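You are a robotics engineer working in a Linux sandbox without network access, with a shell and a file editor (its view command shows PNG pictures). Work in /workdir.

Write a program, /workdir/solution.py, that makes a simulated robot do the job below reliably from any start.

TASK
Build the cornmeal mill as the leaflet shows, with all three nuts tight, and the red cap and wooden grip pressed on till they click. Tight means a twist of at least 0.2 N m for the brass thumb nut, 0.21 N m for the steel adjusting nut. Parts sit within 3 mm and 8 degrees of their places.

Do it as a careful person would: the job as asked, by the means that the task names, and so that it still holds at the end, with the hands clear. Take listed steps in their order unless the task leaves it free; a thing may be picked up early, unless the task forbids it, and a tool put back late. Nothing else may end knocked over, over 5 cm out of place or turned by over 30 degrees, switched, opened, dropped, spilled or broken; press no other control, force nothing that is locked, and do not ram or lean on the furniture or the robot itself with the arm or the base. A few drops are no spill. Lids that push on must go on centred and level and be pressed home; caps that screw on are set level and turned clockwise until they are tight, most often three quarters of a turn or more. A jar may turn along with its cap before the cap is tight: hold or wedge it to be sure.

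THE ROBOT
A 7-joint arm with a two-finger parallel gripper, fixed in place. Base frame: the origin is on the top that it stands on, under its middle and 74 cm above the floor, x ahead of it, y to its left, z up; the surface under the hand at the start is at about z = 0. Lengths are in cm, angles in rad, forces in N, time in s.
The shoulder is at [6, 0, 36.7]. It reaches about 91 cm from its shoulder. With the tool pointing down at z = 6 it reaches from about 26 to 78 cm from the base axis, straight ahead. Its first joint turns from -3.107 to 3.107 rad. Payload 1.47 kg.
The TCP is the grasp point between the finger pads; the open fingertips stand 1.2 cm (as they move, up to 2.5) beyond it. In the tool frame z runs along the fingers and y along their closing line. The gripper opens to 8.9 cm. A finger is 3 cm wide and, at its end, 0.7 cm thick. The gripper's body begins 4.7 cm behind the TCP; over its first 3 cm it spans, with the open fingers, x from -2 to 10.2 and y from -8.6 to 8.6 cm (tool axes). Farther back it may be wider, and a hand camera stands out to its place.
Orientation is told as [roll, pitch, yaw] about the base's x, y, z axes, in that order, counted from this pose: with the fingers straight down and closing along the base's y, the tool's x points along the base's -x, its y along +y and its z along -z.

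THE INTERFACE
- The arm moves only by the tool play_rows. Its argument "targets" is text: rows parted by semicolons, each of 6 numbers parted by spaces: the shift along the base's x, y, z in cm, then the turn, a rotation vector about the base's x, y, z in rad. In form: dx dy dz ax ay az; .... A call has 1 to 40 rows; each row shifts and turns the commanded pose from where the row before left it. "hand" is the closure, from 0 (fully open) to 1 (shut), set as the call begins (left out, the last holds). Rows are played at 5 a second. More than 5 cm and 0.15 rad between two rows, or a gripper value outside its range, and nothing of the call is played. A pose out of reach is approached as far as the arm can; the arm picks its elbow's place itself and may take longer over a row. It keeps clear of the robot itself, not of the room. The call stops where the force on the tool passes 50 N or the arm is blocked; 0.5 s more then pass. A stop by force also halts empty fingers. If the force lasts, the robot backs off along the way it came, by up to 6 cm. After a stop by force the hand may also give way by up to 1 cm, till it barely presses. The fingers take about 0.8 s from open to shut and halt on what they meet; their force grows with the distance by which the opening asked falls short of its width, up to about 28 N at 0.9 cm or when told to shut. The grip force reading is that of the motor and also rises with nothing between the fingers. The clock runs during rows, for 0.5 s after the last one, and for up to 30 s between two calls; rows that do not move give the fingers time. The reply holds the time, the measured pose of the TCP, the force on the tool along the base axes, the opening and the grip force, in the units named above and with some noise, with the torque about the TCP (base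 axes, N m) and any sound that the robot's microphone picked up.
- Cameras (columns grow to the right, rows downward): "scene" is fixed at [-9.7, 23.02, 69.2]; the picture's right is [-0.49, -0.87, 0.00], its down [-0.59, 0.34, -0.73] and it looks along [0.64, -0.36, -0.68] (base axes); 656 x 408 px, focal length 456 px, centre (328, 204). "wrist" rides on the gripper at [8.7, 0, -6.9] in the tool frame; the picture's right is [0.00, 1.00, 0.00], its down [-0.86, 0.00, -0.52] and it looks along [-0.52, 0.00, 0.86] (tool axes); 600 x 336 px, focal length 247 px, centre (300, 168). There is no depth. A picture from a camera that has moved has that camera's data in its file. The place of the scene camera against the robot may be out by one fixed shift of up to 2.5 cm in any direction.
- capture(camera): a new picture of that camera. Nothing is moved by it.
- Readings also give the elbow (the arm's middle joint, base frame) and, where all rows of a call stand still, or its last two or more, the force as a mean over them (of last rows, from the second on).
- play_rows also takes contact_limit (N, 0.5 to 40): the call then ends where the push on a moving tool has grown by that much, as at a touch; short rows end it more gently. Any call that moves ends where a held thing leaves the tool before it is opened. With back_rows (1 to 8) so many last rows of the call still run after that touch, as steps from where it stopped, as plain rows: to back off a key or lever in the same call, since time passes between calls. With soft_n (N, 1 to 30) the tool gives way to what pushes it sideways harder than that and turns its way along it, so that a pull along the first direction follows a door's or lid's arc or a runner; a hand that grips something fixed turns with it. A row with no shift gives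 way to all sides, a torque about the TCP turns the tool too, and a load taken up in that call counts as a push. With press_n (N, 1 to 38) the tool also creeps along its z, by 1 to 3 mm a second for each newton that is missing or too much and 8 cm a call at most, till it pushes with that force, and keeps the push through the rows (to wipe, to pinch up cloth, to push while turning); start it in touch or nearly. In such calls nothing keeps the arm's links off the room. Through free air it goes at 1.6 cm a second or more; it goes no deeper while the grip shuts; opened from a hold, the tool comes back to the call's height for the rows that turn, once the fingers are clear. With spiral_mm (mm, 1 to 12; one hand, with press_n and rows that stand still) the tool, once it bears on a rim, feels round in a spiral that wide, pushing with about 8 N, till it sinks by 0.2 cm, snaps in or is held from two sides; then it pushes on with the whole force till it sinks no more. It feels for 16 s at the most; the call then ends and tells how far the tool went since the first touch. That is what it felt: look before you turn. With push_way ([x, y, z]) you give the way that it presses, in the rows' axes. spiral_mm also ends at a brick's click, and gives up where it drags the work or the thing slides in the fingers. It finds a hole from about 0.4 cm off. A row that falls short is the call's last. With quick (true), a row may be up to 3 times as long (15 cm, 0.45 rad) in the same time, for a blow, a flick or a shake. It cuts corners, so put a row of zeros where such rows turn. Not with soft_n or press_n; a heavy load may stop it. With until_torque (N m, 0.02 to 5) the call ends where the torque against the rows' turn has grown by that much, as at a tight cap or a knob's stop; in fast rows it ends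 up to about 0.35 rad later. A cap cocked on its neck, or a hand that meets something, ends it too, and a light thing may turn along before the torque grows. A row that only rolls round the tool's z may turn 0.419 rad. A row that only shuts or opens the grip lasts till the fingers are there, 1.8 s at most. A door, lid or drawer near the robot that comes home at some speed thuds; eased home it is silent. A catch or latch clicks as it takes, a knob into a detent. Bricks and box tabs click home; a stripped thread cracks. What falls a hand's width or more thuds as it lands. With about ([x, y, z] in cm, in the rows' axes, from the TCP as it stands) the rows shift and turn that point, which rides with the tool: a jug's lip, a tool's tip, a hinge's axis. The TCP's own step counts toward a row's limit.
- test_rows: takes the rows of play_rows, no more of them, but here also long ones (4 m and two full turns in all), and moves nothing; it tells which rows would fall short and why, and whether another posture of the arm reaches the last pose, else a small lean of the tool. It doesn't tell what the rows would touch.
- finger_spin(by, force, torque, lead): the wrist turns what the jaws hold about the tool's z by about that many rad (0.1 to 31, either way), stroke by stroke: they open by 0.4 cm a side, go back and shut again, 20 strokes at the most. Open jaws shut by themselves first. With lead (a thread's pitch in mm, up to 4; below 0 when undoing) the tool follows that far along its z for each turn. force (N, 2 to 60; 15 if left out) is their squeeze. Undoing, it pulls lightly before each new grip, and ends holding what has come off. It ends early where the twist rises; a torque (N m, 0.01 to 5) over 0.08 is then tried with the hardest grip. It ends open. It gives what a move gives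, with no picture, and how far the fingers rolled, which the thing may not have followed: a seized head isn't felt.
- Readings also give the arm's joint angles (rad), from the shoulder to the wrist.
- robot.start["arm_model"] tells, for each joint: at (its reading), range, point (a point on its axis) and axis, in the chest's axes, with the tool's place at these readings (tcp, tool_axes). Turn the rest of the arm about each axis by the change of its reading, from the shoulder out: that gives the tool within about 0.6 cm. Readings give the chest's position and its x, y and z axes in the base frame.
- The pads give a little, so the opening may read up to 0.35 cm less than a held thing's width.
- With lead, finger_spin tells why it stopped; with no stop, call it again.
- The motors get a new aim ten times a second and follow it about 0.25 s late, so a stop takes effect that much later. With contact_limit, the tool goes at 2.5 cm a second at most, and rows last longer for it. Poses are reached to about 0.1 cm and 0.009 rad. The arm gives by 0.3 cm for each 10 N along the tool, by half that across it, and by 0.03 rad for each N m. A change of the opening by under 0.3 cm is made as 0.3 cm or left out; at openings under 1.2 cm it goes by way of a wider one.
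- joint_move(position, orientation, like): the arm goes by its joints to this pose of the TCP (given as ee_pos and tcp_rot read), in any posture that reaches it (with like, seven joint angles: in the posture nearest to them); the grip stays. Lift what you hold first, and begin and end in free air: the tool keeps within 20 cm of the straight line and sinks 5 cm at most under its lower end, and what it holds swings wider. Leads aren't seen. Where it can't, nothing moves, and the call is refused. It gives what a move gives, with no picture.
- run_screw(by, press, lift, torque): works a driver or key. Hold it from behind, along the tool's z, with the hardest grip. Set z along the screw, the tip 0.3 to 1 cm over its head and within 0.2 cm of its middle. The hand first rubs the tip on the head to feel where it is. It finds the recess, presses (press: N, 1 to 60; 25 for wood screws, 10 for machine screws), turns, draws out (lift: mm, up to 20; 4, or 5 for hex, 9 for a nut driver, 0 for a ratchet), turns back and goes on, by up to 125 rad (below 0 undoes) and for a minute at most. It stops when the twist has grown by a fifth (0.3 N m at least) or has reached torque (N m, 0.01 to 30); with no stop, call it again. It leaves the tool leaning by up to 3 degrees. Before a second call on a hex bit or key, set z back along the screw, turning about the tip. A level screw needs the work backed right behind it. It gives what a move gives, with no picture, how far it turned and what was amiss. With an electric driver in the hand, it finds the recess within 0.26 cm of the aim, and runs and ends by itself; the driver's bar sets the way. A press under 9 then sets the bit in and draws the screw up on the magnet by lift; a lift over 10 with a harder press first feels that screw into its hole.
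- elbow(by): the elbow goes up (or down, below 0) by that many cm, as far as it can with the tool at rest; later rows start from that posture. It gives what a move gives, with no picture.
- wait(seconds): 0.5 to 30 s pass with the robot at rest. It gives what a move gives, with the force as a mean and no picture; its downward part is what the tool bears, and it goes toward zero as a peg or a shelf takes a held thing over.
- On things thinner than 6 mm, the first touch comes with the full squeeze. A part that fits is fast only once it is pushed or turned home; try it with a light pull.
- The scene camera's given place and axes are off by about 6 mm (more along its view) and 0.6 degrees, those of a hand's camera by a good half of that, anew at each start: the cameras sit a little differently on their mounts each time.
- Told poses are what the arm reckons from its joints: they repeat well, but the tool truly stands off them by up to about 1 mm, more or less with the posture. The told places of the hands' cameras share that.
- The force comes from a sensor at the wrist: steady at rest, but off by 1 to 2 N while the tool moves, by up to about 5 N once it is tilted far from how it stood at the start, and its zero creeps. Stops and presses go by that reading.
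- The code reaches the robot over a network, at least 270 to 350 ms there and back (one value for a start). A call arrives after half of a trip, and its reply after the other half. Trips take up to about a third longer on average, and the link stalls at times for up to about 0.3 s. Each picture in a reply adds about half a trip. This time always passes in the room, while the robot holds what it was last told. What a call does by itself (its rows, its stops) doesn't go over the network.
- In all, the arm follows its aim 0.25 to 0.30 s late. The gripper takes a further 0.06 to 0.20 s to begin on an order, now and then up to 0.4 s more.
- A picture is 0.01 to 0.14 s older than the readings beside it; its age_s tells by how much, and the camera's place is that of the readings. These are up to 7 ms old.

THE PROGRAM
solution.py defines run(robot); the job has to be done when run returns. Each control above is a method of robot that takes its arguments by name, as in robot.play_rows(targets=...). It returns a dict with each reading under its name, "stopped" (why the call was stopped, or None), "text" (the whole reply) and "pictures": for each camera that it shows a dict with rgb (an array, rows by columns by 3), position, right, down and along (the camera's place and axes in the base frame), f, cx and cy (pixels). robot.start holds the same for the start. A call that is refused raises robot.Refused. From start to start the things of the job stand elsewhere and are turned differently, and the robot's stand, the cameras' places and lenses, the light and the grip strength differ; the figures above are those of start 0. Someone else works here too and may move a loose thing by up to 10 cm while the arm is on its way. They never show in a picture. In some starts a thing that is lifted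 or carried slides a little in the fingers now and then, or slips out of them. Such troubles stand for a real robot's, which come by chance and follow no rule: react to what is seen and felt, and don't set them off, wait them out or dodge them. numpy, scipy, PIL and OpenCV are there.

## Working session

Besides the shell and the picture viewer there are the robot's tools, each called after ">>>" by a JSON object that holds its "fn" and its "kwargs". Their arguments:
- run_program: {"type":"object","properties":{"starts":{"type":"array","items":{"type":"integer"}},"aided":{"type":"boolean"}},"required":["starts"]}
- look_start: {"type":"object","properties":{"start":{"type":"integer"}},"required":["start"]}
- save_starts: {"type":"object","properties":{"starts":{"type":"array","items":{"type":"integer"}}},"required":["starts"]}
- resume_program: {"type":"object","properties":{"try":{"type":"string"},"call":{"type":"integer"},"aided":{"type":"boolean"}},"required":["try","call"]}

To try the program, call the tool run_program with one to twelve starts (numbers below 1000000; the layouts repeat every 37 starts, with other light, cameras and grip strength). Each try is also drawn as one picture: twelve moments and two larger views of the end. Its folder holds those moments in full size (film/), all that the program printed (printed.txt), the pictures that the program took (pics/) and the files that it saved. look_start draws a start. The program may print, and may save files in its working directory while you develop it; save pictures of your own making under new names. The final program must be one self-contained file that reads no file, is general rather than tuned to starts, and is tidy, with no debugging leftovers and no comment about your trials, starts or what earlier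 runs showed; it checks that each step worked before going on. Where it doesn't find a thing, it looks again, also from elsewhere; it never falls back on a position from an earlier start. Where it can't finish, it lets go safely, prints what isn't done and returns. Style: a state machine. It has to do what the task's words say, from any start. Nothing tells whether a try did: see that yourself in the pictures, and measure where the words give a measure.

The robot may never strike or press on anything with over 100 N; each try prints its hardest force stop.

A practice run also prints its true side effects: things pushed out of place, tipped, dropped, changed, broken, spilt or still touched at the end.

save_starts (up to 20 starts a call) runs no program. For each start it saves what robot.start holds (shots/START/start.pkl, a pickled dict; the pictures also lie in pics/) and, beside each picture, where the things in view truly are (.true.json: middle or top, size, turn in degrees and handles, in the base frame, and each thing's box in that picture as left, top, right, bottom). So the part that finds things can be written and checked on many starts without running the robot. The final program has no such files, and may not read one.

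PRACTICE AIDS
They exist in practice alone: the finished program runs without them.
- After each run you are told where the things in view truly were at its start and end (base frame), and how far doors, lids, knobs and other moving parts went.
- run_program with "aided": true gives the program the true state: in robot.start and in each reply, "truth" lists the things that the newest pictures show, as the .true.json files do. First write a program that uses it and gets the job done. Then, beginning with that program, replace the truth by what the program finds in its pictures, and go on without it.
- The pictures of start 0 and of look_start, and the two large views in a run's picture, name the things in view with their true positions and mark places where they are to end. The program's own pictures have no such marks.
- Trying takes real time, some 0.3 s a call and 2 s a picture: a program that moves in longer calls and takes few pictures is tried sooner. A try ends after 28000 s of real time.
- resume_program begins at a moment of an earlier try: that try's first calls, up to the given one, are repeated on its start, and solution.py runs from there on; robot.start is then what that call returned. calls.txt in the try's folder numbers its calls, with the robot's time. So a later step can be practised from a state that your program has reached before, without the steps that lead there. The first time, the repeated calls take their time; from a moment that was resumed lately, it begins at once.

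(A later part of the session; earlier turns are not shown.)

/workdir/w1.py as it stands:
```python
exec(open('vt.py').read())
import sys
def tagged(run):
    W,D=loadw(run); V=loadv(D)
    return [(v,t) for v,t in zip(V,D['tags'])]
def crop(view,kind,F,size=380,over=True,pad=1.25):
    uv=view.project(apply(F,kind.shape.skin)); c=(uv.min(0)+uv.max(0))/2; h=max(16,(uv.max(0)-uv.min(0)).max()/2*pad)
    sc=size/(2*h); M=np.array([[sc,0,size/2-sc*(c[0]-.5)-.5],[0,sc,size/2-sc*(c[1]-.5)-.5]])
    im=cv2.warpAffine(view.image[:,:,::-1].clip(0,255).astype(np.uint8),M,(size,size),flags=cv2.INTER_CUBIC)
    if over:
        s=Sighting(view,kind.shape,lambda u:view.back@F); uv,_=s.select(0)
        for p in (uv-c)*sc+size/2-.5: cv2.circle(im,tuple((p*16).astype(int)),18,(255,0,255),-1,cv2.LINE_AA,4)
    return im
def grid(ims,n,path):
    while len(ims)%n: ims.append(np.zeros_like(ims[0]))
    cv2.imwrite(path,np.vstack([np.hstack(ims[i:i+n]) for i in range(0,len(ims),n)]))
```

```bash
cd /workdir && cat y5.py && cat src/g_plan.py
```

```text
exec(open('w1.py').read())
import collections
H=pickle.load(open('holds.pkl','rb'))
SL={('045_start9',938),('045_start8',321),('045_start4',666)}
def spot_of(kind,held,view):
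    tip=np.array([0,0,fingertip(view.opening)-0.6])
    local=apply(inv(held),tip)
    if kind not in (BOX,HOPPER): local[:2]=0
    return apply(held,local)
def track2(kind,held,view,P):
    pivot,mount=pose(spot_of(kind,held,view)),view.back@view.tool
    down=-view.tool[2,:3]*(1,0,1); across=np.array([0,1.,0]); ahead=np.cross(down,across)
    def slipped(slide,aside,pitch,roll,yaw):
        return nudged(pivot,np.r_[slide*down+aside*ahead,pitch*across+roll*ahead+yaw*down])@inv(pivot)@held
    def tried(start,spread,radii):
        s=[Sighting(view,kind.shape,lambda u:mount@slipped(*(u+start)))]
        u=fit(s,spread,radii); v=u+start
        return agreement(s,u)[0]-P['pen']*norm(v[2:])-P['pen2']*abs(v[1]),slipped(*v),v
    yaw=P['yaw'] if kind.period else 1e-5
    steady=tried((0,)*5,(.03,.03,.003,.003,yaw/15),(1.5,1.5))[0]
    starts=[(s,0,0,0,0) for s in (0,.3,.6,.9,1.2)]+[(0,0,t,0,0) for t in P['pitches'] if kind is not DOWEL]
    starts+=[(s,0,0,0,t) for t in (-.08,.08) for s in (0,.6) if kind.period]
    a,best,v=max((tried(s,(.2,P['aside'],P['pitch'],P['roll'],yaw),P['radii']) for s in starts),key=lambda r:r[0])
    return (best if a>steady+P['gain'] else held),steady,a,v
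def errs(kind,view,A,B):
    A,B=view.tool@A,view.tool@B
    return norm((A-B)[:2,3]),abs(A[2,3]-B[2,3]),math.degrees(math.acos(min(1,A[:3,2]@B[:3,2]))),abs(math.degrees(wrap(yaw_of(A)-yaw_of(B)))) if kind.period else 0
def main(P,old=False):
    rng=np.random.default_rng(1); R=collections.defaultdict(list); false=[]
    for h in H:
        kind=KINDS[h['kind']]; view=View(h['pic'],h['o'],h['cor']); held=h['held']
        r,s,a,v=track2(kind,held,view,P)
        if r is not held:
            if P.get('v'): print(h['run'],h['n'],kind.name,round(s,2),round(a,2),v)
            continue
        if s<0.25: continue
        pivot=pose(spot_of(kind,held,view)); down=-view.tool[2,:3]*(1,0,1); ac=np.array([0,1.,0]); ah=np.cross(down,ac)
        for k in range(2):
            v=[rng.uniform(0,min(.8,kind.height*.4)),rng.normal()*.03,rng.normal()*.03,rng.normal()*(.05 if kind is GRIP else .01),rng.uniform(-.09,.09)*bool(kind.period and kind is not BOX)]
            M=nudged(pivot,np.r_[v[0]*down+v[1]*ah,v[2]*ac+v[3]*ah+v[4]*down])@inv(pivot)
            prior=inv(M)@held
            r=track_hold(kind,prior,view) if old else track2(kind,prior,view,P)[0]
            R[kind.name].append(errs(kind,view,r,held)+errs(kind,view,prior,held))
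    for k,e in R.items():
        e=np.array(e); print(f'{k:14s} n{len(e):2d} mean',e.mean(0)[:4].round(2),'max',e.max(0)[:4].round(2),' before',e.mean(0)[4:].round(2))
P=dict(pen=.3,pen2=.1,yaw=.04,pitches=(-.12,.12),aside=.05,pitch=.02,roll=.02,radii=(5,3,2,1.5),gain=.1)
if __name__=='__main__':
    P.update(eval(sys.argv[1])); 
    if P.get('old'):
        import builtins; print=lambda *a:None if a[0]=='track' else builtins.print(*a)
    main(P,P.get('old'))
# ---------------------------------------------------------------- how things are held

TURNS = 24
SHUNNED = 5.0


class Grasp:
    """The tool's pose in a thing's frame. The hand comes and goes along `way`; `loose` is the opening for that."""

    def __init__(self, frame, width, cost, way=UP, slack=1.4):
        self.frame, self.width, self.cost, self.way = frame, width, cost, np.asarray(way, float)
        self.loose = round(min(WIDEST, width + slack), 1)


def side_grasps(width, low, tilts, loss=0.4, at=(0, 0), turns=range(TURNS), most=PAD_HALF, slack=1.4):
    """Rings of grasps on an upright wall, one ring for each tilt, the best first. The pads reach down to the
    height `low`; tilted, they hold nearer to their lowest corner, so as to lose at most `loss` of the wall."""
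    rings = []
    for rank, tilt in enumerate(tilts):
        inset = min(most, loss / max(abs(math.sin(tilt)), 1e-6))
        touch = np.array([(inset - PAD_HALF) * math.copysign(1, tilt), 0, fingertip(width)])
        spot = np.array([*at, low + inset * abs(math.sin(tilt))])
        axes = {turn: hand_axes(2 * PI * turn / TURNS, tilt) for turn in turns}
        rings.append({turn: Grasp(pose(spot - axes[turn] @ touch, axes[turn]), width, 0.25 * rank, UP, slack)
                      for turn in turns})
    return rings


def rim_grasps():
    """Grasps on the hopper's sloping wall, with one finger inside it."""
    slope, rings = math.atan2(4.71 - 2.14, 4.2 - 0.88), []
    for side in (-1, 1):
        axes = hand_axes(0, 0, -side * slope)
        frame = pose(np.array([0, side * 4.35, 4.2]) + axes[:, 2] * (1.6 - fingertip(0.65)), axes)
        ring = {turn: upright(yaw=2 * PI * turn / TURNS) @ frame for turn in range(TURNS)}
        rings.append({turn: Grasp(tool, 0.65, 0.0, -tool[:3, 2], 1.8) for turn, tool in ring.items()})
    return rings


ANY_TILT = (0.0, 0.25, -0.25, 0.5, -0.45, 0.7, -0.6)
STEEP = (0.6, 0.55, 0.65, 0.5, 0.7)
ACROSS_CRANK = [turn for turn in range(TURNS) if turn % 12 in (11, 0, 1)]
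GRASPS = {
    BOX: side_grasps(1.6, 0.75, ANY_TILT[:4], 1.5, (0, -6.05), (6, 18)),
    DOWEL: side_grasps(1.0, 1.15, (-0.4, -0.45), 1.0, most=2.2, slack=0.9),
    LOWER: side_grasps(5.74, 0.3, STEEP, slack=1.0),
    BEARING: side_grasps(2.12, 0.13, STEEP, 0.22),
    UPPER: side_grasps(2.28, 5.3, (0.0, 0.5, 0.6), 1.0),
    HOUSING: side_grasps(5.18, 4.3, STEEP),
    THUMB_NUT: side_grasps(2.42, 0.45, ANY_TILT[:1]),
    HOPPER: rim_grasps(),
    CRANK: side_grasps(3.4, 0.15, ANY_TILT, 0.3, turns=ACROSS_CRANK),
    SPACER: side_grasps(2.9, 0.13, ANY_TILT, 0.22),
    STEEL_NUT: side_grasps(3.04, 0.3, ANY_TILT[:1]),
    GRIP: side_grasps(2.94, 2.4, ANY_TILT, 1.0),
    CAP: side_grasps(1.74, 0.35, ANY_TILT),
}
SHIFTING_GRASPS = {
    BOX: side_grasps(6.5, 1.0, ANY_TILT, 0.8, turns=(6, 18)),
    LOWER: side_grasps(5.74, 0.3, ANY_TILT),
    BEARING: side_grasps(2.12, 0.13, ANY_TILT, 0.22),
    UPPER: side_grasps(2.28, 5.3, ANY_TILT, 1.0),
    HOUSING: side_grasps(5.18, 4.3, ANY_TILT + (0.85,)),
    THUMB_NUT: side_grasps(2.42, 0.3, ANY_TILT),
    CRANK: side_grasps(0.79, 1.5, ANY_TILT, 0.6, (CRANK_PIN_X, 0)),
    STEEL_NUT: side_grasps(3.04, 0.2, ANY_TILT),
}
PIN_GRASPS = side_grasps(0.79, 1.5, ANY_TILT, 0.6, (CRANK_PIN_X, 0), ACROSS_CRANK)
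PRESSING_LEANS = ((0.0, 0.0), (0.12, 0.9), (0.12, 1.2), (0.18, 1.2), (0.25, 1.2), (-0.35, -1.2))
DRAGGING_LEANS = [(tilt, -math.copysign(PAD_HALF, tilt)) for tilt in (0.25, -0.25, 0.5, -0.45, 0.7, -0.6, 0.9)]


class Step:
    """One part of the leaflet: its seat on the base, and the heights of its foot at which it meets a guide on its
    way down. It may be let go `short` above its seat, and `finish` names the state that makes it fast. Where it
    sits on a part that has play, `rider` is that part with the seat on it. What keys its turn is `key` off its axis."""

    def __init__(self, kind, seat, gates, finish="check", short=0.0, rider=None, key=None):
        self.kind, self.seat, self.gates = kind, seat, gates
        self.finish, self.short, self.rider, self.key = finish, short, rider, key

    def may_bind(self, height):
        """Whether the part's foot at that height is on its way along the spindle, with nothing to stop it there."""
        return (self.finish == "check" and self.seat[2, 3] + self.short + 0.15 < height < SPINDLE_TOP
                and all(abs(height - gate) > 0.3 for gate in self.gates))


LOWER_TOP = DECK + 1.77
UPPER_FOOT = 8.1
UPPER_TOP, SHOULDER, HOUSING_TOP = UPPER_FOOT + 8.62, UPPER_FOOT + 7.45, DECK + 5.78
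DOWEL_FOOT = 4.75
LEAD, THREAD_RUN, HEX_PLAY = 0.1 / (2 * PI), 0.7, 0.06
STEPS = (
    [Step(BOX, upright(0, SLOT_MOUTH + 4.2, APRON), (), "push")]
    + [Step(DOWEL, upright(x, 0, DOWEL_FOOT), (DECK,), "press", 0.8) for x in (-DOWEL_X, DOWEL_X)]
    + [Step(LOWER, upright(0, 0, DECK), (SPINDLE_TOP, DOWEL_FOOT + 3), short=0.4, key=DOWEL_X),
       Step(BEARING, upright(0, 0, LOWER_TOP), (SPINDLE_TOP,)),
       Step(UPPER, upright(0, 0, UPPER_FOOT, HEX_PLAY), (SPINDLE_TOP, LOWER_TOP + 0.88)),
       Step(HOUSING, upright(0, 0, DECK), (SPINDLE_TOP, UPPER_FOOT + 1.6, STUD_TOP), key=STUD_X)]
    + [Step(THUMB_NUT, upright(x, 0, DECK + 0.69), (STUD_TOP,), "screw") for x in (-STUD_X, STUD_X)]
    + [Step(HOPPER, upright(0, 0, 11.0), (SPINDLE_TOP, HOUSING_TOP), rider=(HOUSING, upright())),
       Step(CRANK, upright(0, 0, SHOULDER), (SPINDLE_TOP, UPPER_TOP), rider=(UPPER, upright()), key=0.9),
       Step(SPACER, upright(0, 0, UPPER_TOP + 0.08), (SPINDLE_TOP,)),
       Step(STEEL_NUT, upright(0, 0, UPPER_TOP + 0.98), (SPINDLE_TOP,), "screw"),
       Step(GRIP, upright(CRANK_PIN_X, 0, SHOULDER + 1.2), (SHOULDER + 3.5,), "press",
            rider=(CRANK, upright(CRANK_PIN_X))),
       Step(CAP, upright(0, 0, 19.5), (SPINDLE_TOP,), "press")])


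def box_poses(depth):
    """The box's poses on the base as it goes in nose first, clear of a tray's rim, and is set level."""
    mouth = pose((0, SLOT_MOUTH, APRON + 0.36), rot((-0.06, 0, 0)))
    return [mouth @ upright(0, -5.3), mouth @ upright(0, 0.4), upright(0, SLOT_MOUTH - 4.15 + depth, APRON + 0.08)]


class Plan:
    """A grasp, and the poses through which the held thing goes to where it is let go. If that is not its seat,
    `then` names the state that follows. A nut can be turned clockwise by `stroke` from there."""

    def __init__(self, grasp, poses, then=None, stroke=0.0):
        self.grasp, self.poses, self.then, self.stroke = grasp, poses, then, stroke


class Planner:
    """Chooses grasps that the arm reaches, clear of everything, both where a thing is and where it goes."""

    def __init__(self, pilot):
        self.pilot, self.world, self.kinematics = pilot, pilot.world, pilot.kinematics
        self.shunned = []

    def strain(self, tool, openings, obstacles, rise=6.0, way=UP):
        """How awkward a pose of the tool is, and the rise from it along `way`; infinite if it can't be taken. Poses
        much like one that has failed count as very awkward."""
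        joints = self.kinematics.solve(tool, wrist=HANDY_WRIST)
        if joints is None or self.kinematics.solve(shifted(tool, rise * way), joints) is None:
            return math.inf
        room = min(1.0, self.pilot.arm_room(joints, obstacles) - 0.5)
        for opening in openings:
            if room > 0.2:
                room = self.pilot.room([(hand(opening), tool), (pads(opening), shifted(tool, way))], obstacles, room)
        if room > 0.2:
            walls = [(shape, frame) for shape, frame in obstacles if frame[2, 3] < 3 and shape is not BASE.shape]
            room = self.pilot.room([(pads(max(openings)), tool)], walls, room, table=False)
        if room > 0.2:
            risen = [(part(max(openings)), shifted(tool, up * way)) for part in (pads, hand) for up in (2, 4, 6)]
            room = self.pilot.room(risen, [(STAND, np.eye(4))], room, table=False)
        if room <= 0.2:
            return math.inf
        failures = sum(norm(change_to(tool, other) * (0.1, 0.1, 0.1, 1, 1, 1)) < 0.45 for other in self.shunned)
        return (1.5 * (1 - room) + 0.4 * max(0, abs(joints[6]) - 1.8) + max(0, 0.8 - joints[3]) + SHUNNED * failures
                + max(0, joints[3] - 2.8) + max(0, abs(joints[4]) - 1.0) + max(0, 0.3 - joints[5]))

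    def pick_strain(self, kind, frame, grasp, but):
        own = [] if kind is HOPPER else [(kind.shape, frame)]
        return self.strain(frame @ grasp.frame, (grasp.loose,), self.pilot.obstacles(but) + own)

    def put_strain(self, kind, poses, grasp, but):
        obstacles, total = self.pilot.obstacles(but), 0.0
        for frame in poses[::-1]:
            openings = (round(grasp.width, 1), grasp.loose) if frame is poses[-1] else (round(grasp.width, 1),)
            total = max(total, self.strain(frame @ grasp.frame, openings, obstacles, 3.0))
            if total == math.inf:
                break
        return total

    def best(self, kind, frame, rings, poses, period, but, but_at_goal=None):
        """The cheapest grasp that takes a thing from `frame` through the poses, which may be turned by any multiple
        of `period`. Returns the cost and the plan."""
        def wrist(tool):
            return abs(wrap(bearing(tool[:3, 3]) - math.atan2(-tool[0, 1], tool[1, 1]) - PI))

        def turned(change):
            return [each @ upright(yaw=2 * PI * change / TURNS) for each in poses]

        stride, options, known = max(1, round(period * TURNS / (2 * PI))), [], {}
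        for number, ring in enumerate(rings):
            for turn, grasp in ring.items():
                for change in range(0, TURNS, stride):
                    twists = wrist(frame @ grasp.frame), wrist(turned(change)[-1] @ grasp.frame)
                    options.append((grasp.cost + 0.05 * sum(twists), number, turn, change))
        least, plan = math.inf, None
        for cost, number, turn, change in sorted(options):
            if cost >= least - 0.1:
                break
            grasp, start, goal = rings[number][turn], ("pick", number, turn), ("put", number, (turn + change) % TURNS)
            if start not in known:
                known[start] = self.pick_strain(kind, frame, grasp, but)
            if cost + known[start] < least and goal not in known:
                known[goal] = self.put_strain(kind, turned(change), grasp, but_at_goal or but)
            if cost + known[start] + known.get(goal, math.inf) < least:
                least, plan = cost + known[start] + known[goal], Plan(grasp, turned(change))
        return least, plan

    def to_seat(self, thing, frame, step):
        """The plan that takes a thing from `frame` to the step's seat, or None."""
        base = self.world.first(BASE).frame
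        if step.kind is BOX:
            routes = [[base @ each for each in box_poses(depth)] for depth in (6.5, 5.6, 4.7)]
            routes = [poses for poses in routes if self.box_fits(thing, poses)]
        else:
            heights = step.gates[0] + 0.5 - step.seat[2, 3], step.short
            routes = [[shifted(base @ step.seat, height * UP) for height in heights]]
        if step.finish == "screw":
            return self.to_thread(thing, frame, routes[0])
        plans = (self.best(step.kind, frame, GRASPS[step.kind], poses, step.kind.period, (thing,))[1]
                 for poses in routes)
        return next(filter(None, plans), None)

    def to_thread(self, nut, frame, poses):
        """The plan that sets a nut on its thread where the hand has the longest clockwise stroke before it."""
        ring, obstacles = GRASPS[nut.kind][0], self.pilot.obstacles((nut,))
        free = [all(self.strain(each @ grasp.frame, (grasp.loose,), obstacles, 3.0) < SHUNNED for each in poses)
                for grasp in ring.values()]
        lengths = [next((n for n in range(13) if not free[(turn - n) % TURNS]), 13) for turn in ring]
        strains = [self.pick_strain(nut.kind, frame, grasp, (nut,)) for grasp in ring.values()]
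        start, turn = int(np.argmax(lengths)), int(np.argmin(strains))
        if lengths[start] < 3 or strains[turn] == math.inf:
            return None
        turned = upright(yaw=2 * PI * (start - turn) / TURNS)
        return Plan(ring[turn], [each @ turned for each in poses], stroke=2 * PI * (lengths[start] - 1) / TURNS)

    def presser(self, thing, tops, leans):
        """The handiest pose of the shut fingers on the first of the points `tops` that they can also take on the
        others, or None. Each of the `leans` is a tilt and the place on the fingertips that bears."""
        obstacles, heading = self.pilot.obstacles((thing,)), yaw_of(self.world.first(BASE).frame)
        least, chosen = math.inf, None
        for tilt, offset in leans:
            for turn in range(TURNS):
                if 2 * abs(tilt) < least:
                    axes = hand_axes(heading + 2 * PI * turn / TURNS, tilt)
                    tools = [pose(top - axes @ (offset, 0, fingertip(0)), axes) for top in tops]
                    cost = 2 * abs(tilt) + max(self.strain(tool, (0.0,), obstacles, 3.0, -axes[:, 2]) for tool in tools)
                    if cost < least:
                        least, chosen = cost, tools[0]
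        return chosen

    def box_fits(self, box, poses):
        others = self.pilot.obstacles((box, self.world.first(BASE)))
        return all(self.pilot.room([(BOX.shape, frame)], others, table=False) > 0.05 for frame in poses)

    def free_spots(self, thing):
        """Poses on the trays, some way apart, where a thing has room; the roomiest and handiest first."""
        others, kind, spots, chosen = self.pilot.obstacles((thing,)), thing.kind, [], []
        for tray_ in self.world.all(*TRAYS):
            turns = np.arange(0, kind.period, PI / 4) + yaw_of(tray_.frame)
            for x, y in itertools.product(range(-10, 11, 2), range(-12, 13, 2)):
                for yaw in turns if kind.period > 1.1 else [yaw_of(thing.frame)]:
                    middle = apply(tray_.frame, (x, y, TRAY_FLOOR))
                    frame = upright(*middle, yaw) @ upright(*-kind.shape.middle[:2])
                    room = self.pilot.room([(kind.shape, frame)], others, 4.0, table=False)
                    if room > 0.7:
                        spots.append((abs(norm(middle - ARM_AXIS) - 48) / 10 - room / 2, len(spots), frame))
        for _, _, frame in sorted(spots):
            if len(chosen) < 60 and all(norm(change_to(frame, other) * (1, 1, 1, 9, 9, 9)) > 3.5 for other in chosen):
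                chosen.append(frame)
        return chosen

    def takeable(self, thing, frame):
        """The rings of those grasps by which a thing can be taken from `frame` to be set down elsewhere."""
        rings = [{turn: grasp for turn, grasp in ring.items()
                  if self.pick_strain(thing.kind, frame, grasp, (thing,)) < math.inf}
                 for ring in SHIFTING_GRASPS.get(thing.kind, []) + GRASPS[thing.kind]]
        return [ring for ring in rings if ring]

    def parking(self, thing, step):
        """The plan that sets a thing down where it can be taken to its seat from, or None."""
        rings = self.takeable(thing, thing.frame)
        for spot in self.free_spots(thing) if rings else []:
            plan = self.best(thing.kind, thing.frame, rings, [spot], thing.kind.period, (thing,))[1]
            if plan and self.to_seat(thing, plan.poses[-1], step):
                return Plan(plan.grasp, plan.poses, "choose")
        return None

    def dragging(self, thing):
        """A pose of the shut fingers on a low thing, and the way by which they can drag it into the open; or None."""
        others, shape, ways = self.pilot.obstacles((thing,)), thing.kind.shape, []
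        for distance, turn in itertools.product((3.0, 6.0), range(0, TURNS, 2)):
            way = rot((0, 0, 2 * PI * turn / TURNS))[:, 0] * distance
            rooms = [self.pilot.room([(shape, shifted(thing.frame, share * way))], others, table=False)
                     for share in np.linspace(0, 1, 7)]
            if min(rooms) > min(0.3, rooms[0] - 0.05) and rooms[-1] > 0.7:
                ways.append((0.1 * distance - rooms[-1], len(ways), way))
        for _, _, way in sorted(ways) if thing.kind.probes[0, 2] < 2 else []:
            top = apply(thing.frame, (0, 0, thing.kind.probes[0, 2])) + 0.5 * way / norm(way)
            tool = self.presser(thing, (top, top + way), DRAGGING_LEANS)
            if tool is not None and self.takeable(thing, shifted(thing.frame, way)):
                return tool, way
        return None
```

```bash
cd /workdir && cat src/i_job.py
```

```text
# ---------------------------------------------------------------- the job

PATIENCE = 8
TIGHT, STILL_TIGHT, WELL_TIGHT = 0.23, 0.25, 0.29


class Job:
    """A state machine: each state is a method that does its part and names the next state."""

    def __init__(self, robot):
        self.arm, self.world = Arm(robot), World()
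        self.pilot = Pilot(self.arm, self.arm.kinematics, self.world)
        self.planner, self.scout = Planner(self.pilot), Scout(self.pilot)
        self.done, self.setbacks, self.tries, self.clicks, self.misses = 0, 0, 0, 0, []
        self.thing = self.plan = self.views = self.origin = self.held = self.seat = self.proud = None

    def run(self, state="survey"):
        while state != "stop":
            try:
                print('==', state, self.step.kind.name if self.done < len(STEPS) else '')  #D
                hook(self, state)  #D
                state = getattr(self, state)()
            except Setback as setback:
                print(f"{state}: {setback}")
                self.setbacks += 1
                state = "finish" if self.setbacks > PATIENCE else setback.retry if self.base else "survey"

    # what the states share

    @property
    def step(self):
        return STEPS[self.done]

    @property
    def name(self):
        return self.step.kind.name

    @property
    def base(self):
        return self.world.first(BASE)

    @property
    def load(self):
        return self.thing.kind.shape, self.held

    def carried(self):
        """The held thing's pose."""
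        return self.arm.tool @ self.held

    def holding(self):
        width = self.plan.grasp.width
        return abs(self.arm.opening - width + 0.1) < min(0.45, 0.3 + width / 10)

    def expect_held(self):
        if not self.holding():
            raise Setback(f"the {self.name} has left the fingers")

    def carry(self, frame):
        """Carries the held part to a pose, and sees there how it sits in the fingers."""
        self.pilot.travel(frame @ inv(self.held), self.load, (self.thing,))
        self.expect_held()
        return self.watch()

    def watch(self):
        view = self.arm.look()
        self.held = track_hold(self.thing.kind, self.held, view)
        self.thing.frame = view.tool @ self.held
        return view

    def lower(self, seat, bottom, gates):
        """Lowers the held part along the upright line through `seat`, to the height `bottom` or to a stop. It goes
        slowly through each gate. Tells whether it met a stop."""
        for gate in [gate for gate in gates if bottom < gate < self.carried()[2, 3] + 0.05] + [bottom + 0.3]:
            if self.carried()[2, 3] > gate + 0.45 and self.guide(seat, gate + 0.3, 0.45, 5):
                return True
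            if self.guide(seat, max(bottom, gate - 0.5), 0.08, 3.5):
                return True
        return False

    def guide(self, seat, height, step, limit):
        """Takes the held part to a height on the upright line through `seat`. Where it binds on the spindle, it is
        twisted to and fro as it goes on. Tells whether it met a stop."""
        arm = self.arm

        def tool_at(level, turn=0.0):
            return upright(*seat[:2, 3], level, yaw_of(seat) + turn) @ inv(self.held)

        while arm.line(tool_at(height), step, contact_limit=limit):
            level = self.carried()[2, 3]
            if self.seat is None or not self.holding() or not self.step.may_bind(level):
                return True
            way = np.clip(height - level, -0.5, 0.5)
            twists = (0.25, 0.25), (0.75, -0.25), (1.0, 0.0)
            if any(arm.line(tool_at(level + share * way, turn), contact_limit=8) for share, turn in twists):
                arm.line(tool_at(self.carried()[2, 3]))
            print('wriggled', level, self.carried()[2, 3])  #D
            if (self.carried()[2, 3] - level) * np.sign(way) < 0.15:
                return True
        return False

    def let_go(self):
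        """Opens the fingers without first easing the push, and draws them off the part."""
        arm, thing, grasp = self.arm, self.thing, self.plan.grasp
        frame, tool = self.carried(), arm.tool
        thing.frame = upright(*frame[:3, 3], yaw_of(frame))
        arm.grip(grasp.loose)
        self.held = None
        arm.line(shifted(tool, frame[:3, :3] @ grasp.way * 2.5), 0.7)

    def sight(self, frame, aside):
        """Carries the part to over `frame`, or up to `aside` beside it so as to leave the seat in view. Returns the
        view from there and the base's pose as it appears in it."""
        tool = frame @ inv(self.held)
        back = np.cross(tool[:3, 1], UP)
        back *= np.sign(back @ (tool[:3, 3] - apply(tool, CAMERA_MOUNT[:3, 3]))) / norm(back)
        obstacles, spot = self.pilot.obstacles((self.thing,)), frame
        for distance in np.arange(aside, 0, -1.0)[::-1]:
            joints = self.pilot.kinematics.solve(shifted(tool, distance * back))
            if joints is None or self.pilot.room_at(joints, round(self.arm.opening, 1), self.load, obstacles) < 0.8:
                break
            spot = shifted(frame, distance * back)
        view = self.carry(spot)
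        seen, agreed, _ = locate(BASE, self.base.frame, [view], self.world.screens(self.base), 0.1, 0.005, 0.05, 0.002)
        print('base', round(agreed, 2), seen[:3, 3] - self.base.position, rotvec(seen[:3, :3] @ self.base.frame[:3, :3].T))  #D
        if agreed < 0.35:
            raise Setback("the mill base is not where it was")
        return view, seen

    # finding and taking a part

    def survey(self):
        self.scout.survey()
        self.setbacks = 0
        return "choose"

    def choose(self):
        """Plans how to take the next part to its seat, or else to a handier place."""
        loose = self.world.loose(self.step.kind)
        if not loose:
            return "seek"
        for planning in (lambda thing: self.planner.to_seat(thing, thing.frame, self.step),
                         lambda thing: self.planner.parking(thing, self.step)):
            for thing in loose:
                plan = planning(thing)
                if plan:
                    self.thing, self.plan, self.origin = thing, plan, thing.frame
                    return "approach"
        self.thing, self.origin = loose[0], loose[0].frame
        return "drag"

    def drag(self):
        """Drags a part that can't be taken into the open, with the shut fingers on its top."""
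        arm, thing = self.arm, self.thing
        tool, way = self.planner.dragging(thing) or (None, None)
        if tool is None:
            self.give_up_part(thing.frame)
            raise Setback(f"the {self.name} can't be reached", "seek")
        arm.grip(0)
        self.pilot.travel(shifted(tool, -7 * tool[:3, 2]))
        if self.scout.confirm(thing, [arm.look()]):
            arm.line(shifted(tool, -0.6 * tool[:3, 2]), 0.45, contact_limit=4)
            if arm.line(shifted(tool, -0.4 * UP), 0.08, contact_limit=3):
                arm.shift(way, 0.2, press_n=4, push_way=[0, 0, -1])
                thing.frame = shifted(thing.frame, way)
            arm.shift(0.4 * UP)
            arm.shift(-7 * tool[:3, 2])
            self.scout.confirm(thing, [arm.look()])
        raise Setback(f"the {self.name} was out of reach", "choose")

    def seek(self):
        if not self.scout.seek(self.step.kind, None if self.origin is None else self.origin[:3, 3]):
            self.setbacks += 2
            raise Setback(f"the {self.name} is not in sight", "seek")
        return "choose"

    def just_over(self):
        """The tool's pose on its way to the grasp at which the pads are just clear of the part."""
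        thing, grasp = self.thing, self.plan.grasp
        overlap = thing.kind.height - apply(grasp.frame, pads(grasp.loose).skin)[:, 2].min()
        return thing.frame @ shifted(grasp.frame, np.clip(overlap + 0.5, 2, 4) * grasp.way)

    def approach(self):
        """Comes down over the part in two stages, and sees at each that it is still there."""
        arm, thing, grasp = self.arm, self.thing, self.plan.grasp
        arm.grip(grasp.loose)
        try:
            self.pilot.travel(thing.frame @ shifted(grasp.frame, 6 * grasp.way))
        except Setback:
            self.shun(thing.frame)
            raise
        self.views = [arm.look()]
        if not self.scout.confirm(thing, self.views):
            raise Setback(f"the {self.name} is not where it was", "choose")
        self.scout.refresh(self.views[0], thing.position)
        if arm.line(self.just_over(), 1.0, contact_limit=5):
            self.shun(thing.frame)
            raise Setback(f"the fingers met something over the {self.name}")
        self.views.append(arm.look())
        if not self.scout.confirm(thing, self.views):
            arm.shift(5 * UP)
            raise Setback(f"the {self.name} is not where it was", "choose")
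        return "grasp"

    def grasp(self):
        """Takes the part, sees how it sits in the fingers, and lifts it."""
        arm, thing, grasp = self.arm, self.thing, self.plan.grasp
        if arm.line(self.just_over()) or arm.line(thing.frame @ grasp.frame, 0.3, contact_limit=5):
            self.shun(thing.frame)
            raise Setback(f"the fingers met something on their way to the {self.name}")
        arm.grip(0)
        held, agreed = measure_hold(thing, grasp, self.views[-1], arm.look(), self.world.screens(thing))
        print('held', round(agreed, 2), (inv(grasp.frame) - held)[:3, 3], rotvec(held[:3, :3] @ grasp.frame[:3, :3]))  #D
        if not self.holding() or agreed < (0.05 if thing.kind is DOWEL else 0.2):
            if arm.opening < 0.1 and any(norm(thing.position - place) < 0.5 for place in self.misses):
                self.world.mirages.append((thing.kind, thing.position))
                self.world.things.remove(thing)
            self.misses.append(thing.position)
            arm.grip(grasp.loose)
            raise Setback(f"the fingers have missed the {self.name}")
        self.held, self.origin, self.seat, self.tries = held, arm.tool @ held, None, 0
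        arm.shift(3 * UP, 0.5)
        self.expect_held()
        return "park" if self.plan.then else "slide" if thing.kind is BOX else "aim"

    def park(self):
        """Sets the part down at a handier place."""
        spot = self.plan.poses[-1]
        self.carry(shifted(spot, 3 * UP))
        self.lower(spot, spot[2, 3] - 0.3, ())
        self.expect_held()
        self.let_go()
        self.thing.frame[2, 3] = spot[2, 3]
        return self.plan.then

    def relocate(self):
        self.scout.relocate()
        return "choose"

    # putting it in its place

    def aim(self):
        """Finds the seat exactly, and brings the part over it."""
        step, (over, last) = self.step, self.plan.poses
        view, seen = self.sight(shifted(over, UP), min(step.kind.shape.high[1], 3.5) + 1.5)
        gate = step.gates[0] if step.kind is LOWER else step.gates[-1]
        point, yaw = apply(seen, (*step.seat[:2, 3], gate)), yaw_of(last) + yaw_of(seen) - yaw_of(self.base.frame)
        if step.rider:
            rider = self.world.first(step.rider[0])
            guess = seen @ inv(self.base.frame) @ rider.frame
            frame, agreed, _ = locate(rider.kind, guess, [view], self.world.screens(rider), 0.1, 0.1)
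            print('rider', round(agreed, 2), frame[:3, 3] - guess[:3, 3], round(wrap(yaw_of(frame) - yaw_of(guess)), 3))  #D
            frame = frame if agreed > 0.25 else guess
            point = apply(frame @ step.rider[1], (0, 0, gate - rider.position[2]))
            if step.kind is CRANK:
                yaw += wrap(yaw_of(frame) - yaw, UPPER.period)
        self.seat = upright(*point[:2], point[2] - gate + step.seat[2, 3], yaw)
        if self.arm.line(shifted(self.seat, (over[2, 3] - step.seat[2, 3] + 1.0) * UP) @ inv(self.held), 1.0):
            raise Setback(f"the {self.name} does not get over its seat")
        return "insert"

    def is_on(self):
        """Whether the held part is through its last gate, and far enough down to be let go."""
        step = self.step
        depth = step.gates[-1] - step.seat[2, 3]
        allowed = depth - 0.25 if step.finish != "check" else step.short + np.clip(depth - step.short - 0.35, 0.3, 0.7)
        print('lowered', self.carried()[:3, 3] - self.seat[:3, 3], self.arm.force)  #D
        return self.carried()[2, 3] < self.seat[2, 3] + allowed

    def insert(self):
        """Lowers the part on to its seat. Where it lands on a rim, it feels round for the way in."""
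        step, seat, arm = self.step, self.seat, self.arm
        gates = [gate + seat[2, 3] - step.seat[2, 3] for gate in step.gates]
        goal, idle, self.clicks = shifted(seat, step.short * UP), arm.force, arm.clicks
        turns = [turn / step.key for turn in (0.1, -0.2, 0.3, -0.4)] if step.key else []
        for attempt in range(7):
            touched = self.lower(seat, goal[2, 3] - (0.0 if step.short else 0.3), gates)
            self.expect_held()
            if touched and step.kind is DOWEL:
                arm.press(arm.aim, 14, (goal @ inv(self.held))[2, 3] + 0.2, idle)
            if not self.is_on():
                self.watch()
            height = self.carried()[2, 3]
            if not self.is_on():
                arm.play([np.zeros(6)] * 2, press_n=6, spiral_mm=5 if attempt else 3, push_way=[0, 0, -1])
                self.expect_held()
            now = self.carried()
            if self.is_on():
                self.proud = THREAD_RUN
                return "screw" if step.finish == "screw" else "align" if step.kind is CRANK else "release"
            arm.shift(0.5 * UP, 0.2)
            if now[2, 3] < height - 0.15:
                seat = upright(*now[:2, 3], seat[2, 3], yaw_of(now))
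            elif turns and height < gates[-1] + 0.4:
                seat = seat @ upright(yaw=turns.pop(0))
            elif attempt:
                break
            arm.line(shifted(seat, (self.carried()[2, 3] - seat[2, 3]) * UP) @ inv(self.held), 0.3)
        raise Setback(f"the {self.name} does not go on")

    def align(self):
        """Turns the crank to its place clockwise. That takes up its play, in which the nut would drag it along."""
        arm, place = self.arm, self.carried()[:3, 3] + 0.05 * UP
        for turn in (HEX_PLAY + 0.02, 0.012):
            arm.line(upright(*place, yaw_of(self.base.frame) + turn) @ inv(self.held), turn=0.02)
        return "release"

    def release(self):
        self.let_go()
        return self.step.finish

    def slide(self):
        """Puts the scoop box into the slot as far as the hand can take it."""
        arm = self.arm
        self.sight(shifted(self.plan.poses[0], 9.0 * UP), 0.0)
        first, *others = [frame @ inv(self.held) for frame in self.plan.poses]
        stopped = arm.line(shifted(first, 2 * UP), 1.0, contact_limit=5) or arm.line(first, 0.4, contact_limit=5)
        inside = not stopped
        for tool in others:
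            stopped = stopped or arm.line(tool, 0.3, contact_limit=5)
        self.expect_held()
        if stopped and norm(arm.tool[:3, 3] - others[-1][:3, 3]) > 0.5:
            if inside:
                arm.line(first, 0.5, contact_limit=10)
            raise Setback("the scoop box does not go into the slot")
        self.seat = self.base.frame @ self.step.seat
        return "release"

    def push(self):
        """Pushes the scoop box home with shut fingers."""
        arm, base = self.arm, self.base.frame
        start, end = (inv(base) @ self.thing.frame)[1, 3] - KNOB_END - 0.7, self.step.seat[1, 3] - KNOB_END
        others, options = self.pilot.obstacles((self.thing,)), []
        for turn in range(4):
            axes = hand_axes(turn * PI / 2)
            half = PAD_HALF if turn % 2 else 0.7
            tools = [base @ pose((0, y - half, 2.0 + fingertip(0)), axes) for y in (start, end + 0.03)]
            options.append((sum(self.planner.strain(tool, (0.0,), others, 3.0) for tool in tools), turn, tools))
        cost, _, (first, last) = min(options)
        if cost == math.inf:
            raise Setback("there is no room to push the scoop box", "finish")
        arm.grip(0)
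        self.pilot.travel(shifted(first, 2.5 * UP))
        stopped = arm.line(first, 0.5, contact_limit=5)
        way = base[:3, 1]
        if not stopped and not arm.line(shifted(last, -0.5 * way), 0.3, contact_limit=8 + 3 * self.setbacks):
            arm.line(last, 0.06, contact_limit=8 + 3 * self.setbacks)
        short = (last - arm.tool)[:3, 3] @ way
        print('pushed', short)  #D
        arm.shift(3 * UP if stopped else 0.3 * UP - 0.8 * way, 0.4)
        self.thing.frame = shifted(self.seat, -(short + 1.0 if stopped else short) * way)
        if stopped or short > 0.2:
            raise Setback("the scoop box is not home")
        return "check"

    # making it fast

    def regrip(self):
        """Takes the nut anew at the start of a stroke. Returns the twist that is read with open fingers."""
        arm, grasp = self.arm, self.plan.grasp
        start = upright(*self.seat[:3, 3] + self.proud * UP, yaw_of(self.plan.poses[-1])) @ grasp.frame
        arm.grip(grasp.loose)
        if self.held is None:
            self.pilot.travel(shifted(start, 2.5 * UP))
            arm.line(start, 0.3, contact_limit=5)
        arm.turn((yaw_of(start) - yaw_of(arm.aim) + 1.0) % (2 * PI) - 1.0)
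        arm.line(start)
        idle, self.held = arm.twist, inv(grasp.frame)
        arm.grip(0)
        if not self.holding():
            arm.grip(grasp.loose)
            self.give_up_part(self.seat)
            raise Setback(f"the {self.name} is not on its thread")
        return idle

    def screw(self):
        """Runs the nut down, stroke by stroke, till it turns stiffly."""
        stroke = self.plan.stroke
        while self.proud > -0.35:
            self.regrip()
            if self.arm.turn(-stroke, 0.4 if self.proud > 0.25 else 0.12, LEAD * stroke, until_torque=0.14):
                return "tighten"
            self.proud -= LEAD * stroke
        self.proud = THREAD_RUN
        raise Setback(f"the {self.name} does not take the thread")

    def tighten(self, enough=WELL_TIGHT):
        """Turns the nut in small steps till two readings of the twist are well over what counts as tight."""
        arm, twists = self.arm, [0.0]
        for _ in range(3):
            idle = self.regrip()
            for _ in range(int(min(1.3, self.plan.stroke) / 0.04)):
                arm.turn(-0.04)
                twists = sorted(twists + [arm.twist - idle])
                if twists[-2] > enough:
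                    break
            print('twists', np.round(twists[-5:], 2), self.proud)  #D
            if not 0.12 < twists[-2] <= enough:
                break
        if twists[-2] <= 0.12:
            self.proud -= LEAD
            return "screw"
        self.let_go()
        if twists[-2] < TIGHT:
            raise Setback(f"the {self.name} is not tight", "tighten")
        return "line_up" if self.step.kind is STEEL_NUT else "advance"

    def line_up(self):
        """Sees that the nut has left the crank in line with the base. If it has not, the crank is turned by its pin,
        and the nut is tried again."""
        arm, crank, heading = self.arm, self.world.first(CRANK), yaw_of(self.base.frame)
        error = wrap(heading - yaw_of(crank.frame)) if self.scout.find_turn(crank) else 0.0
        wanted = upright(*crank.position, heading + 0.02 + 0.25 * np.clip(error, -0.08, 0.2))
        plan = self.planner.best(CRANK, crank.frame, PIN_GRASPS, [wanted], CRANK.period, (crank,))[1]
        if abs(error) < 0.03 or plan is None or self.setbacks > 3:
            return "advance"
        arm.grip(plan.grasp.loose)
        self.pilot.travel(shifted(crank.frame @ plan.grasp.frame, 4 * UP))
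        if not arm.line(crank.frame @ plan.grasp.frame, 0.3, contact_limit=5):
            arm.grip(0)
            arm.line(wanted @ plan.grasp.frame, 0.15, contact_limit=15)
            arm.grip(plan.grasp.loose)
            crank.frame = wanted
        arm.shift(4 * UP)
        raise Setback("the crank was not in line", "try_nut")

    def try_nut(self):
        return self.tighten(STILL_TIGHT)

    def press(self):
        """Presses the part home with shut fingers: a dowel to the bottom of its hole, the others till they click."""
        arm, thing, kind = self.arm, self.thing, self.step.kind
        tool = self.planner.presser(thing, [self.seat[:3, 3] + kind.height * UP], PRESSING_LEANS)
        if tool is None:
            raise Setback(f"there is no room to press the {self.name}", "finish")
        proud = max(0.0, thing.position[2] - self.seat[2, 3])
        self.pilot.travel(shifted(tool, (proud + 2.0) * UP))
        arm.grip(0)
        idle = arm.force
        touched = (arm.line(shifted(tool, (proud + 0.4) * UP), 0.4, contact_limit=4)
                   or arm.line(shifted(tool, -0.5 * UP), 0.06, contact_limit=4))
        if touched and (kind is DOWEL or arm.clicks == self.clicks):
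            arm.press(tool, min(46, 42 + 2 * self.setbacks), tool[2, 3] - 0.5, idle)
        proud = arm.tool[2, 3] - tool[2, 3]
        print('pressed', arm.clicks - self.clicks, arm.tool[:3, 3] - tool[:3, 3], arm.force)  #D
        arm.line(shifted(tool, proud * UP), 0.3)
        arm.shift(2 * UP)
        if not touched:
            self.give_up_part(self.seat)
            raise Setback(f"the {self.name} is not on its seat")
        if proud > 0.3 or kind is not DOWEL and arm.clicks == self.clicks and self.setbacks < 3:
            raise Setback(f"the {self.name} is not home")
        return "advance"

    def check(self):
        """Sees that the part sits where it belongs; in doubt, from other sides too. Where the pictures show it neither
        there nor near by, what was felt as it went on stands."""
        thing, kind, place = self.thing, self.thing.kind, self.seat[:3, 3]
        self.arm.shift(np.clip(SPINDLE_TOP + 5.5 - self.arm.tool[2, 3], 0, 6) * UP)
        views, twists, guess = [self.arm.look()], [0.0, 1.3, -1.3], upright(*place, yaw_of(thing.frame))
        while True:
            frame, agreed, _ = locate(kind, guess, views, self.world.screens(thing), 0.3, 0.1, 0.2, 0.05)
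            off = frame[:3, 3] - place
            print('check', round(agreed, 2), off, round(wrap(yaw_of(frame) - yaw_of(guess)), 3), round(lean_of(frame), 3))  #D
            if agreed > 0.3 and norm(off[:2]) < 0.27 and abs(off[2]) < 0.5:
                thing.frame = upright(*place, yaw_of(frame))
                return "advance"
            if not twists:
                break
            views += self.scout.view_of(place + kind.height / 2 * UP, 22, twists.pop(0), (0.0, 0.3, 0.6))
        if kind is BOX and agreed > 0.3:
            thing.frame = shifted(thing.frame, frame[:3, 3] - thing.position)
            raise Setback("the scoop box is not home")
        if self.world.search([kind], views, place, 25, deck=True):
            self.give_up_part(self.seat)
            raise Setback(f"the {self.name} is not on its seat")
        return "advance"

    def advance(self):
        thing = self.thing
        thing.frame, thing.fitted = upright(*self.seat[:3, 3], yaw_of(thing.frame)), True
        self.done, self.setbacks, self.misses, self.planner.shunned = self.done + 1, 0, [], []
        self.origin = self.seat = None
        return "choose" if self.done < len(STEPS) else "finish"

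    # when something has gone wrong

    def shun(self, *frames):
        """Has the planner keep from the present grasp on the part in these poses."""
        self.planner.shunned += [frame @ self.plan.grasp.frame for frame in frames]

    def give_up_part(self, frame):
        """Forgets the part at hand, so that it will be looked for round about a pose."""
        self.world.things.remove(self.thing)
        self.origin, self.held, self.seat = upright(*frame[:2, 3]), None, None

    def recover(self):
        """Gets the hand clear. A part that is still in the fingers is tried again and then put back; one that has
        fallen is looked for; one that is on its guide is made fast."""
        arm, step = self.arm, self.step
        if self.held is not None:
            frame = self.carried()
            guided = (self.seat is not None and norm((frame - self.seat)[:2, 3]) < 0.6
                      and frame[2, 3] < (step.gates + (0,))[0] - 0.2)
            top = step.gates[0] + 1.5 if guided else frame[2, 3] + 2.0
            line = upright(*frame[:2, 3], 0, yaw_of(frame))
            if self.holding() and not (self.guide(line, top, 0.45, 8) and guided) and self.holding():
                self.seat, self.tries = None, self.tries + 1
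                if self.tries % 2:
                    return "park" if self.plan.then else "slide" if step.kind is BOX else "aim"
                self.shun(self.origin, self.plan.poses[-1])
                self.plan = Plan(self.plan.grasp, [self.origin], "relocate")
                return "park"
            if guided:
                self.let_go()
                self.thing.frame, self.proud = shifted(self.seat, step.short * UP), THREAD_RUN
            else:
                self.give_up_part(frame)
        arm.shift(np.clip(14 - arm.tool[2, 3], 3, 8) * UP, 1.0, contact_limit=8)
        return "choose" if self.seat is None else step.finish

    def finish(self):
        """Sets down what is held, takes the hand clear, and tells what is not done."""
        arm = self.arm
        if self.held is not None and self.holding():
            if self.seat is None:
                with contextlib.suppress(Setback):
                    self.carry(shifted(self.origin, 3 * UP))
                arm.shift(-self.carried()[2, 3] * UP, 0.5, contact_limit=4)
            self.let_go()
        arm.shift(max(0.0, 33 - arm.tool[2, 3]) * UP, 1.0, contact_limit=8)
        missing = ", ".join(step.kind.name for step in STEPS[self.done:])
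        print(f"Not done: {missing}." if missing else "The mill is built.")
        return "stop"


def run(robot):
    Job(robot).run()
```

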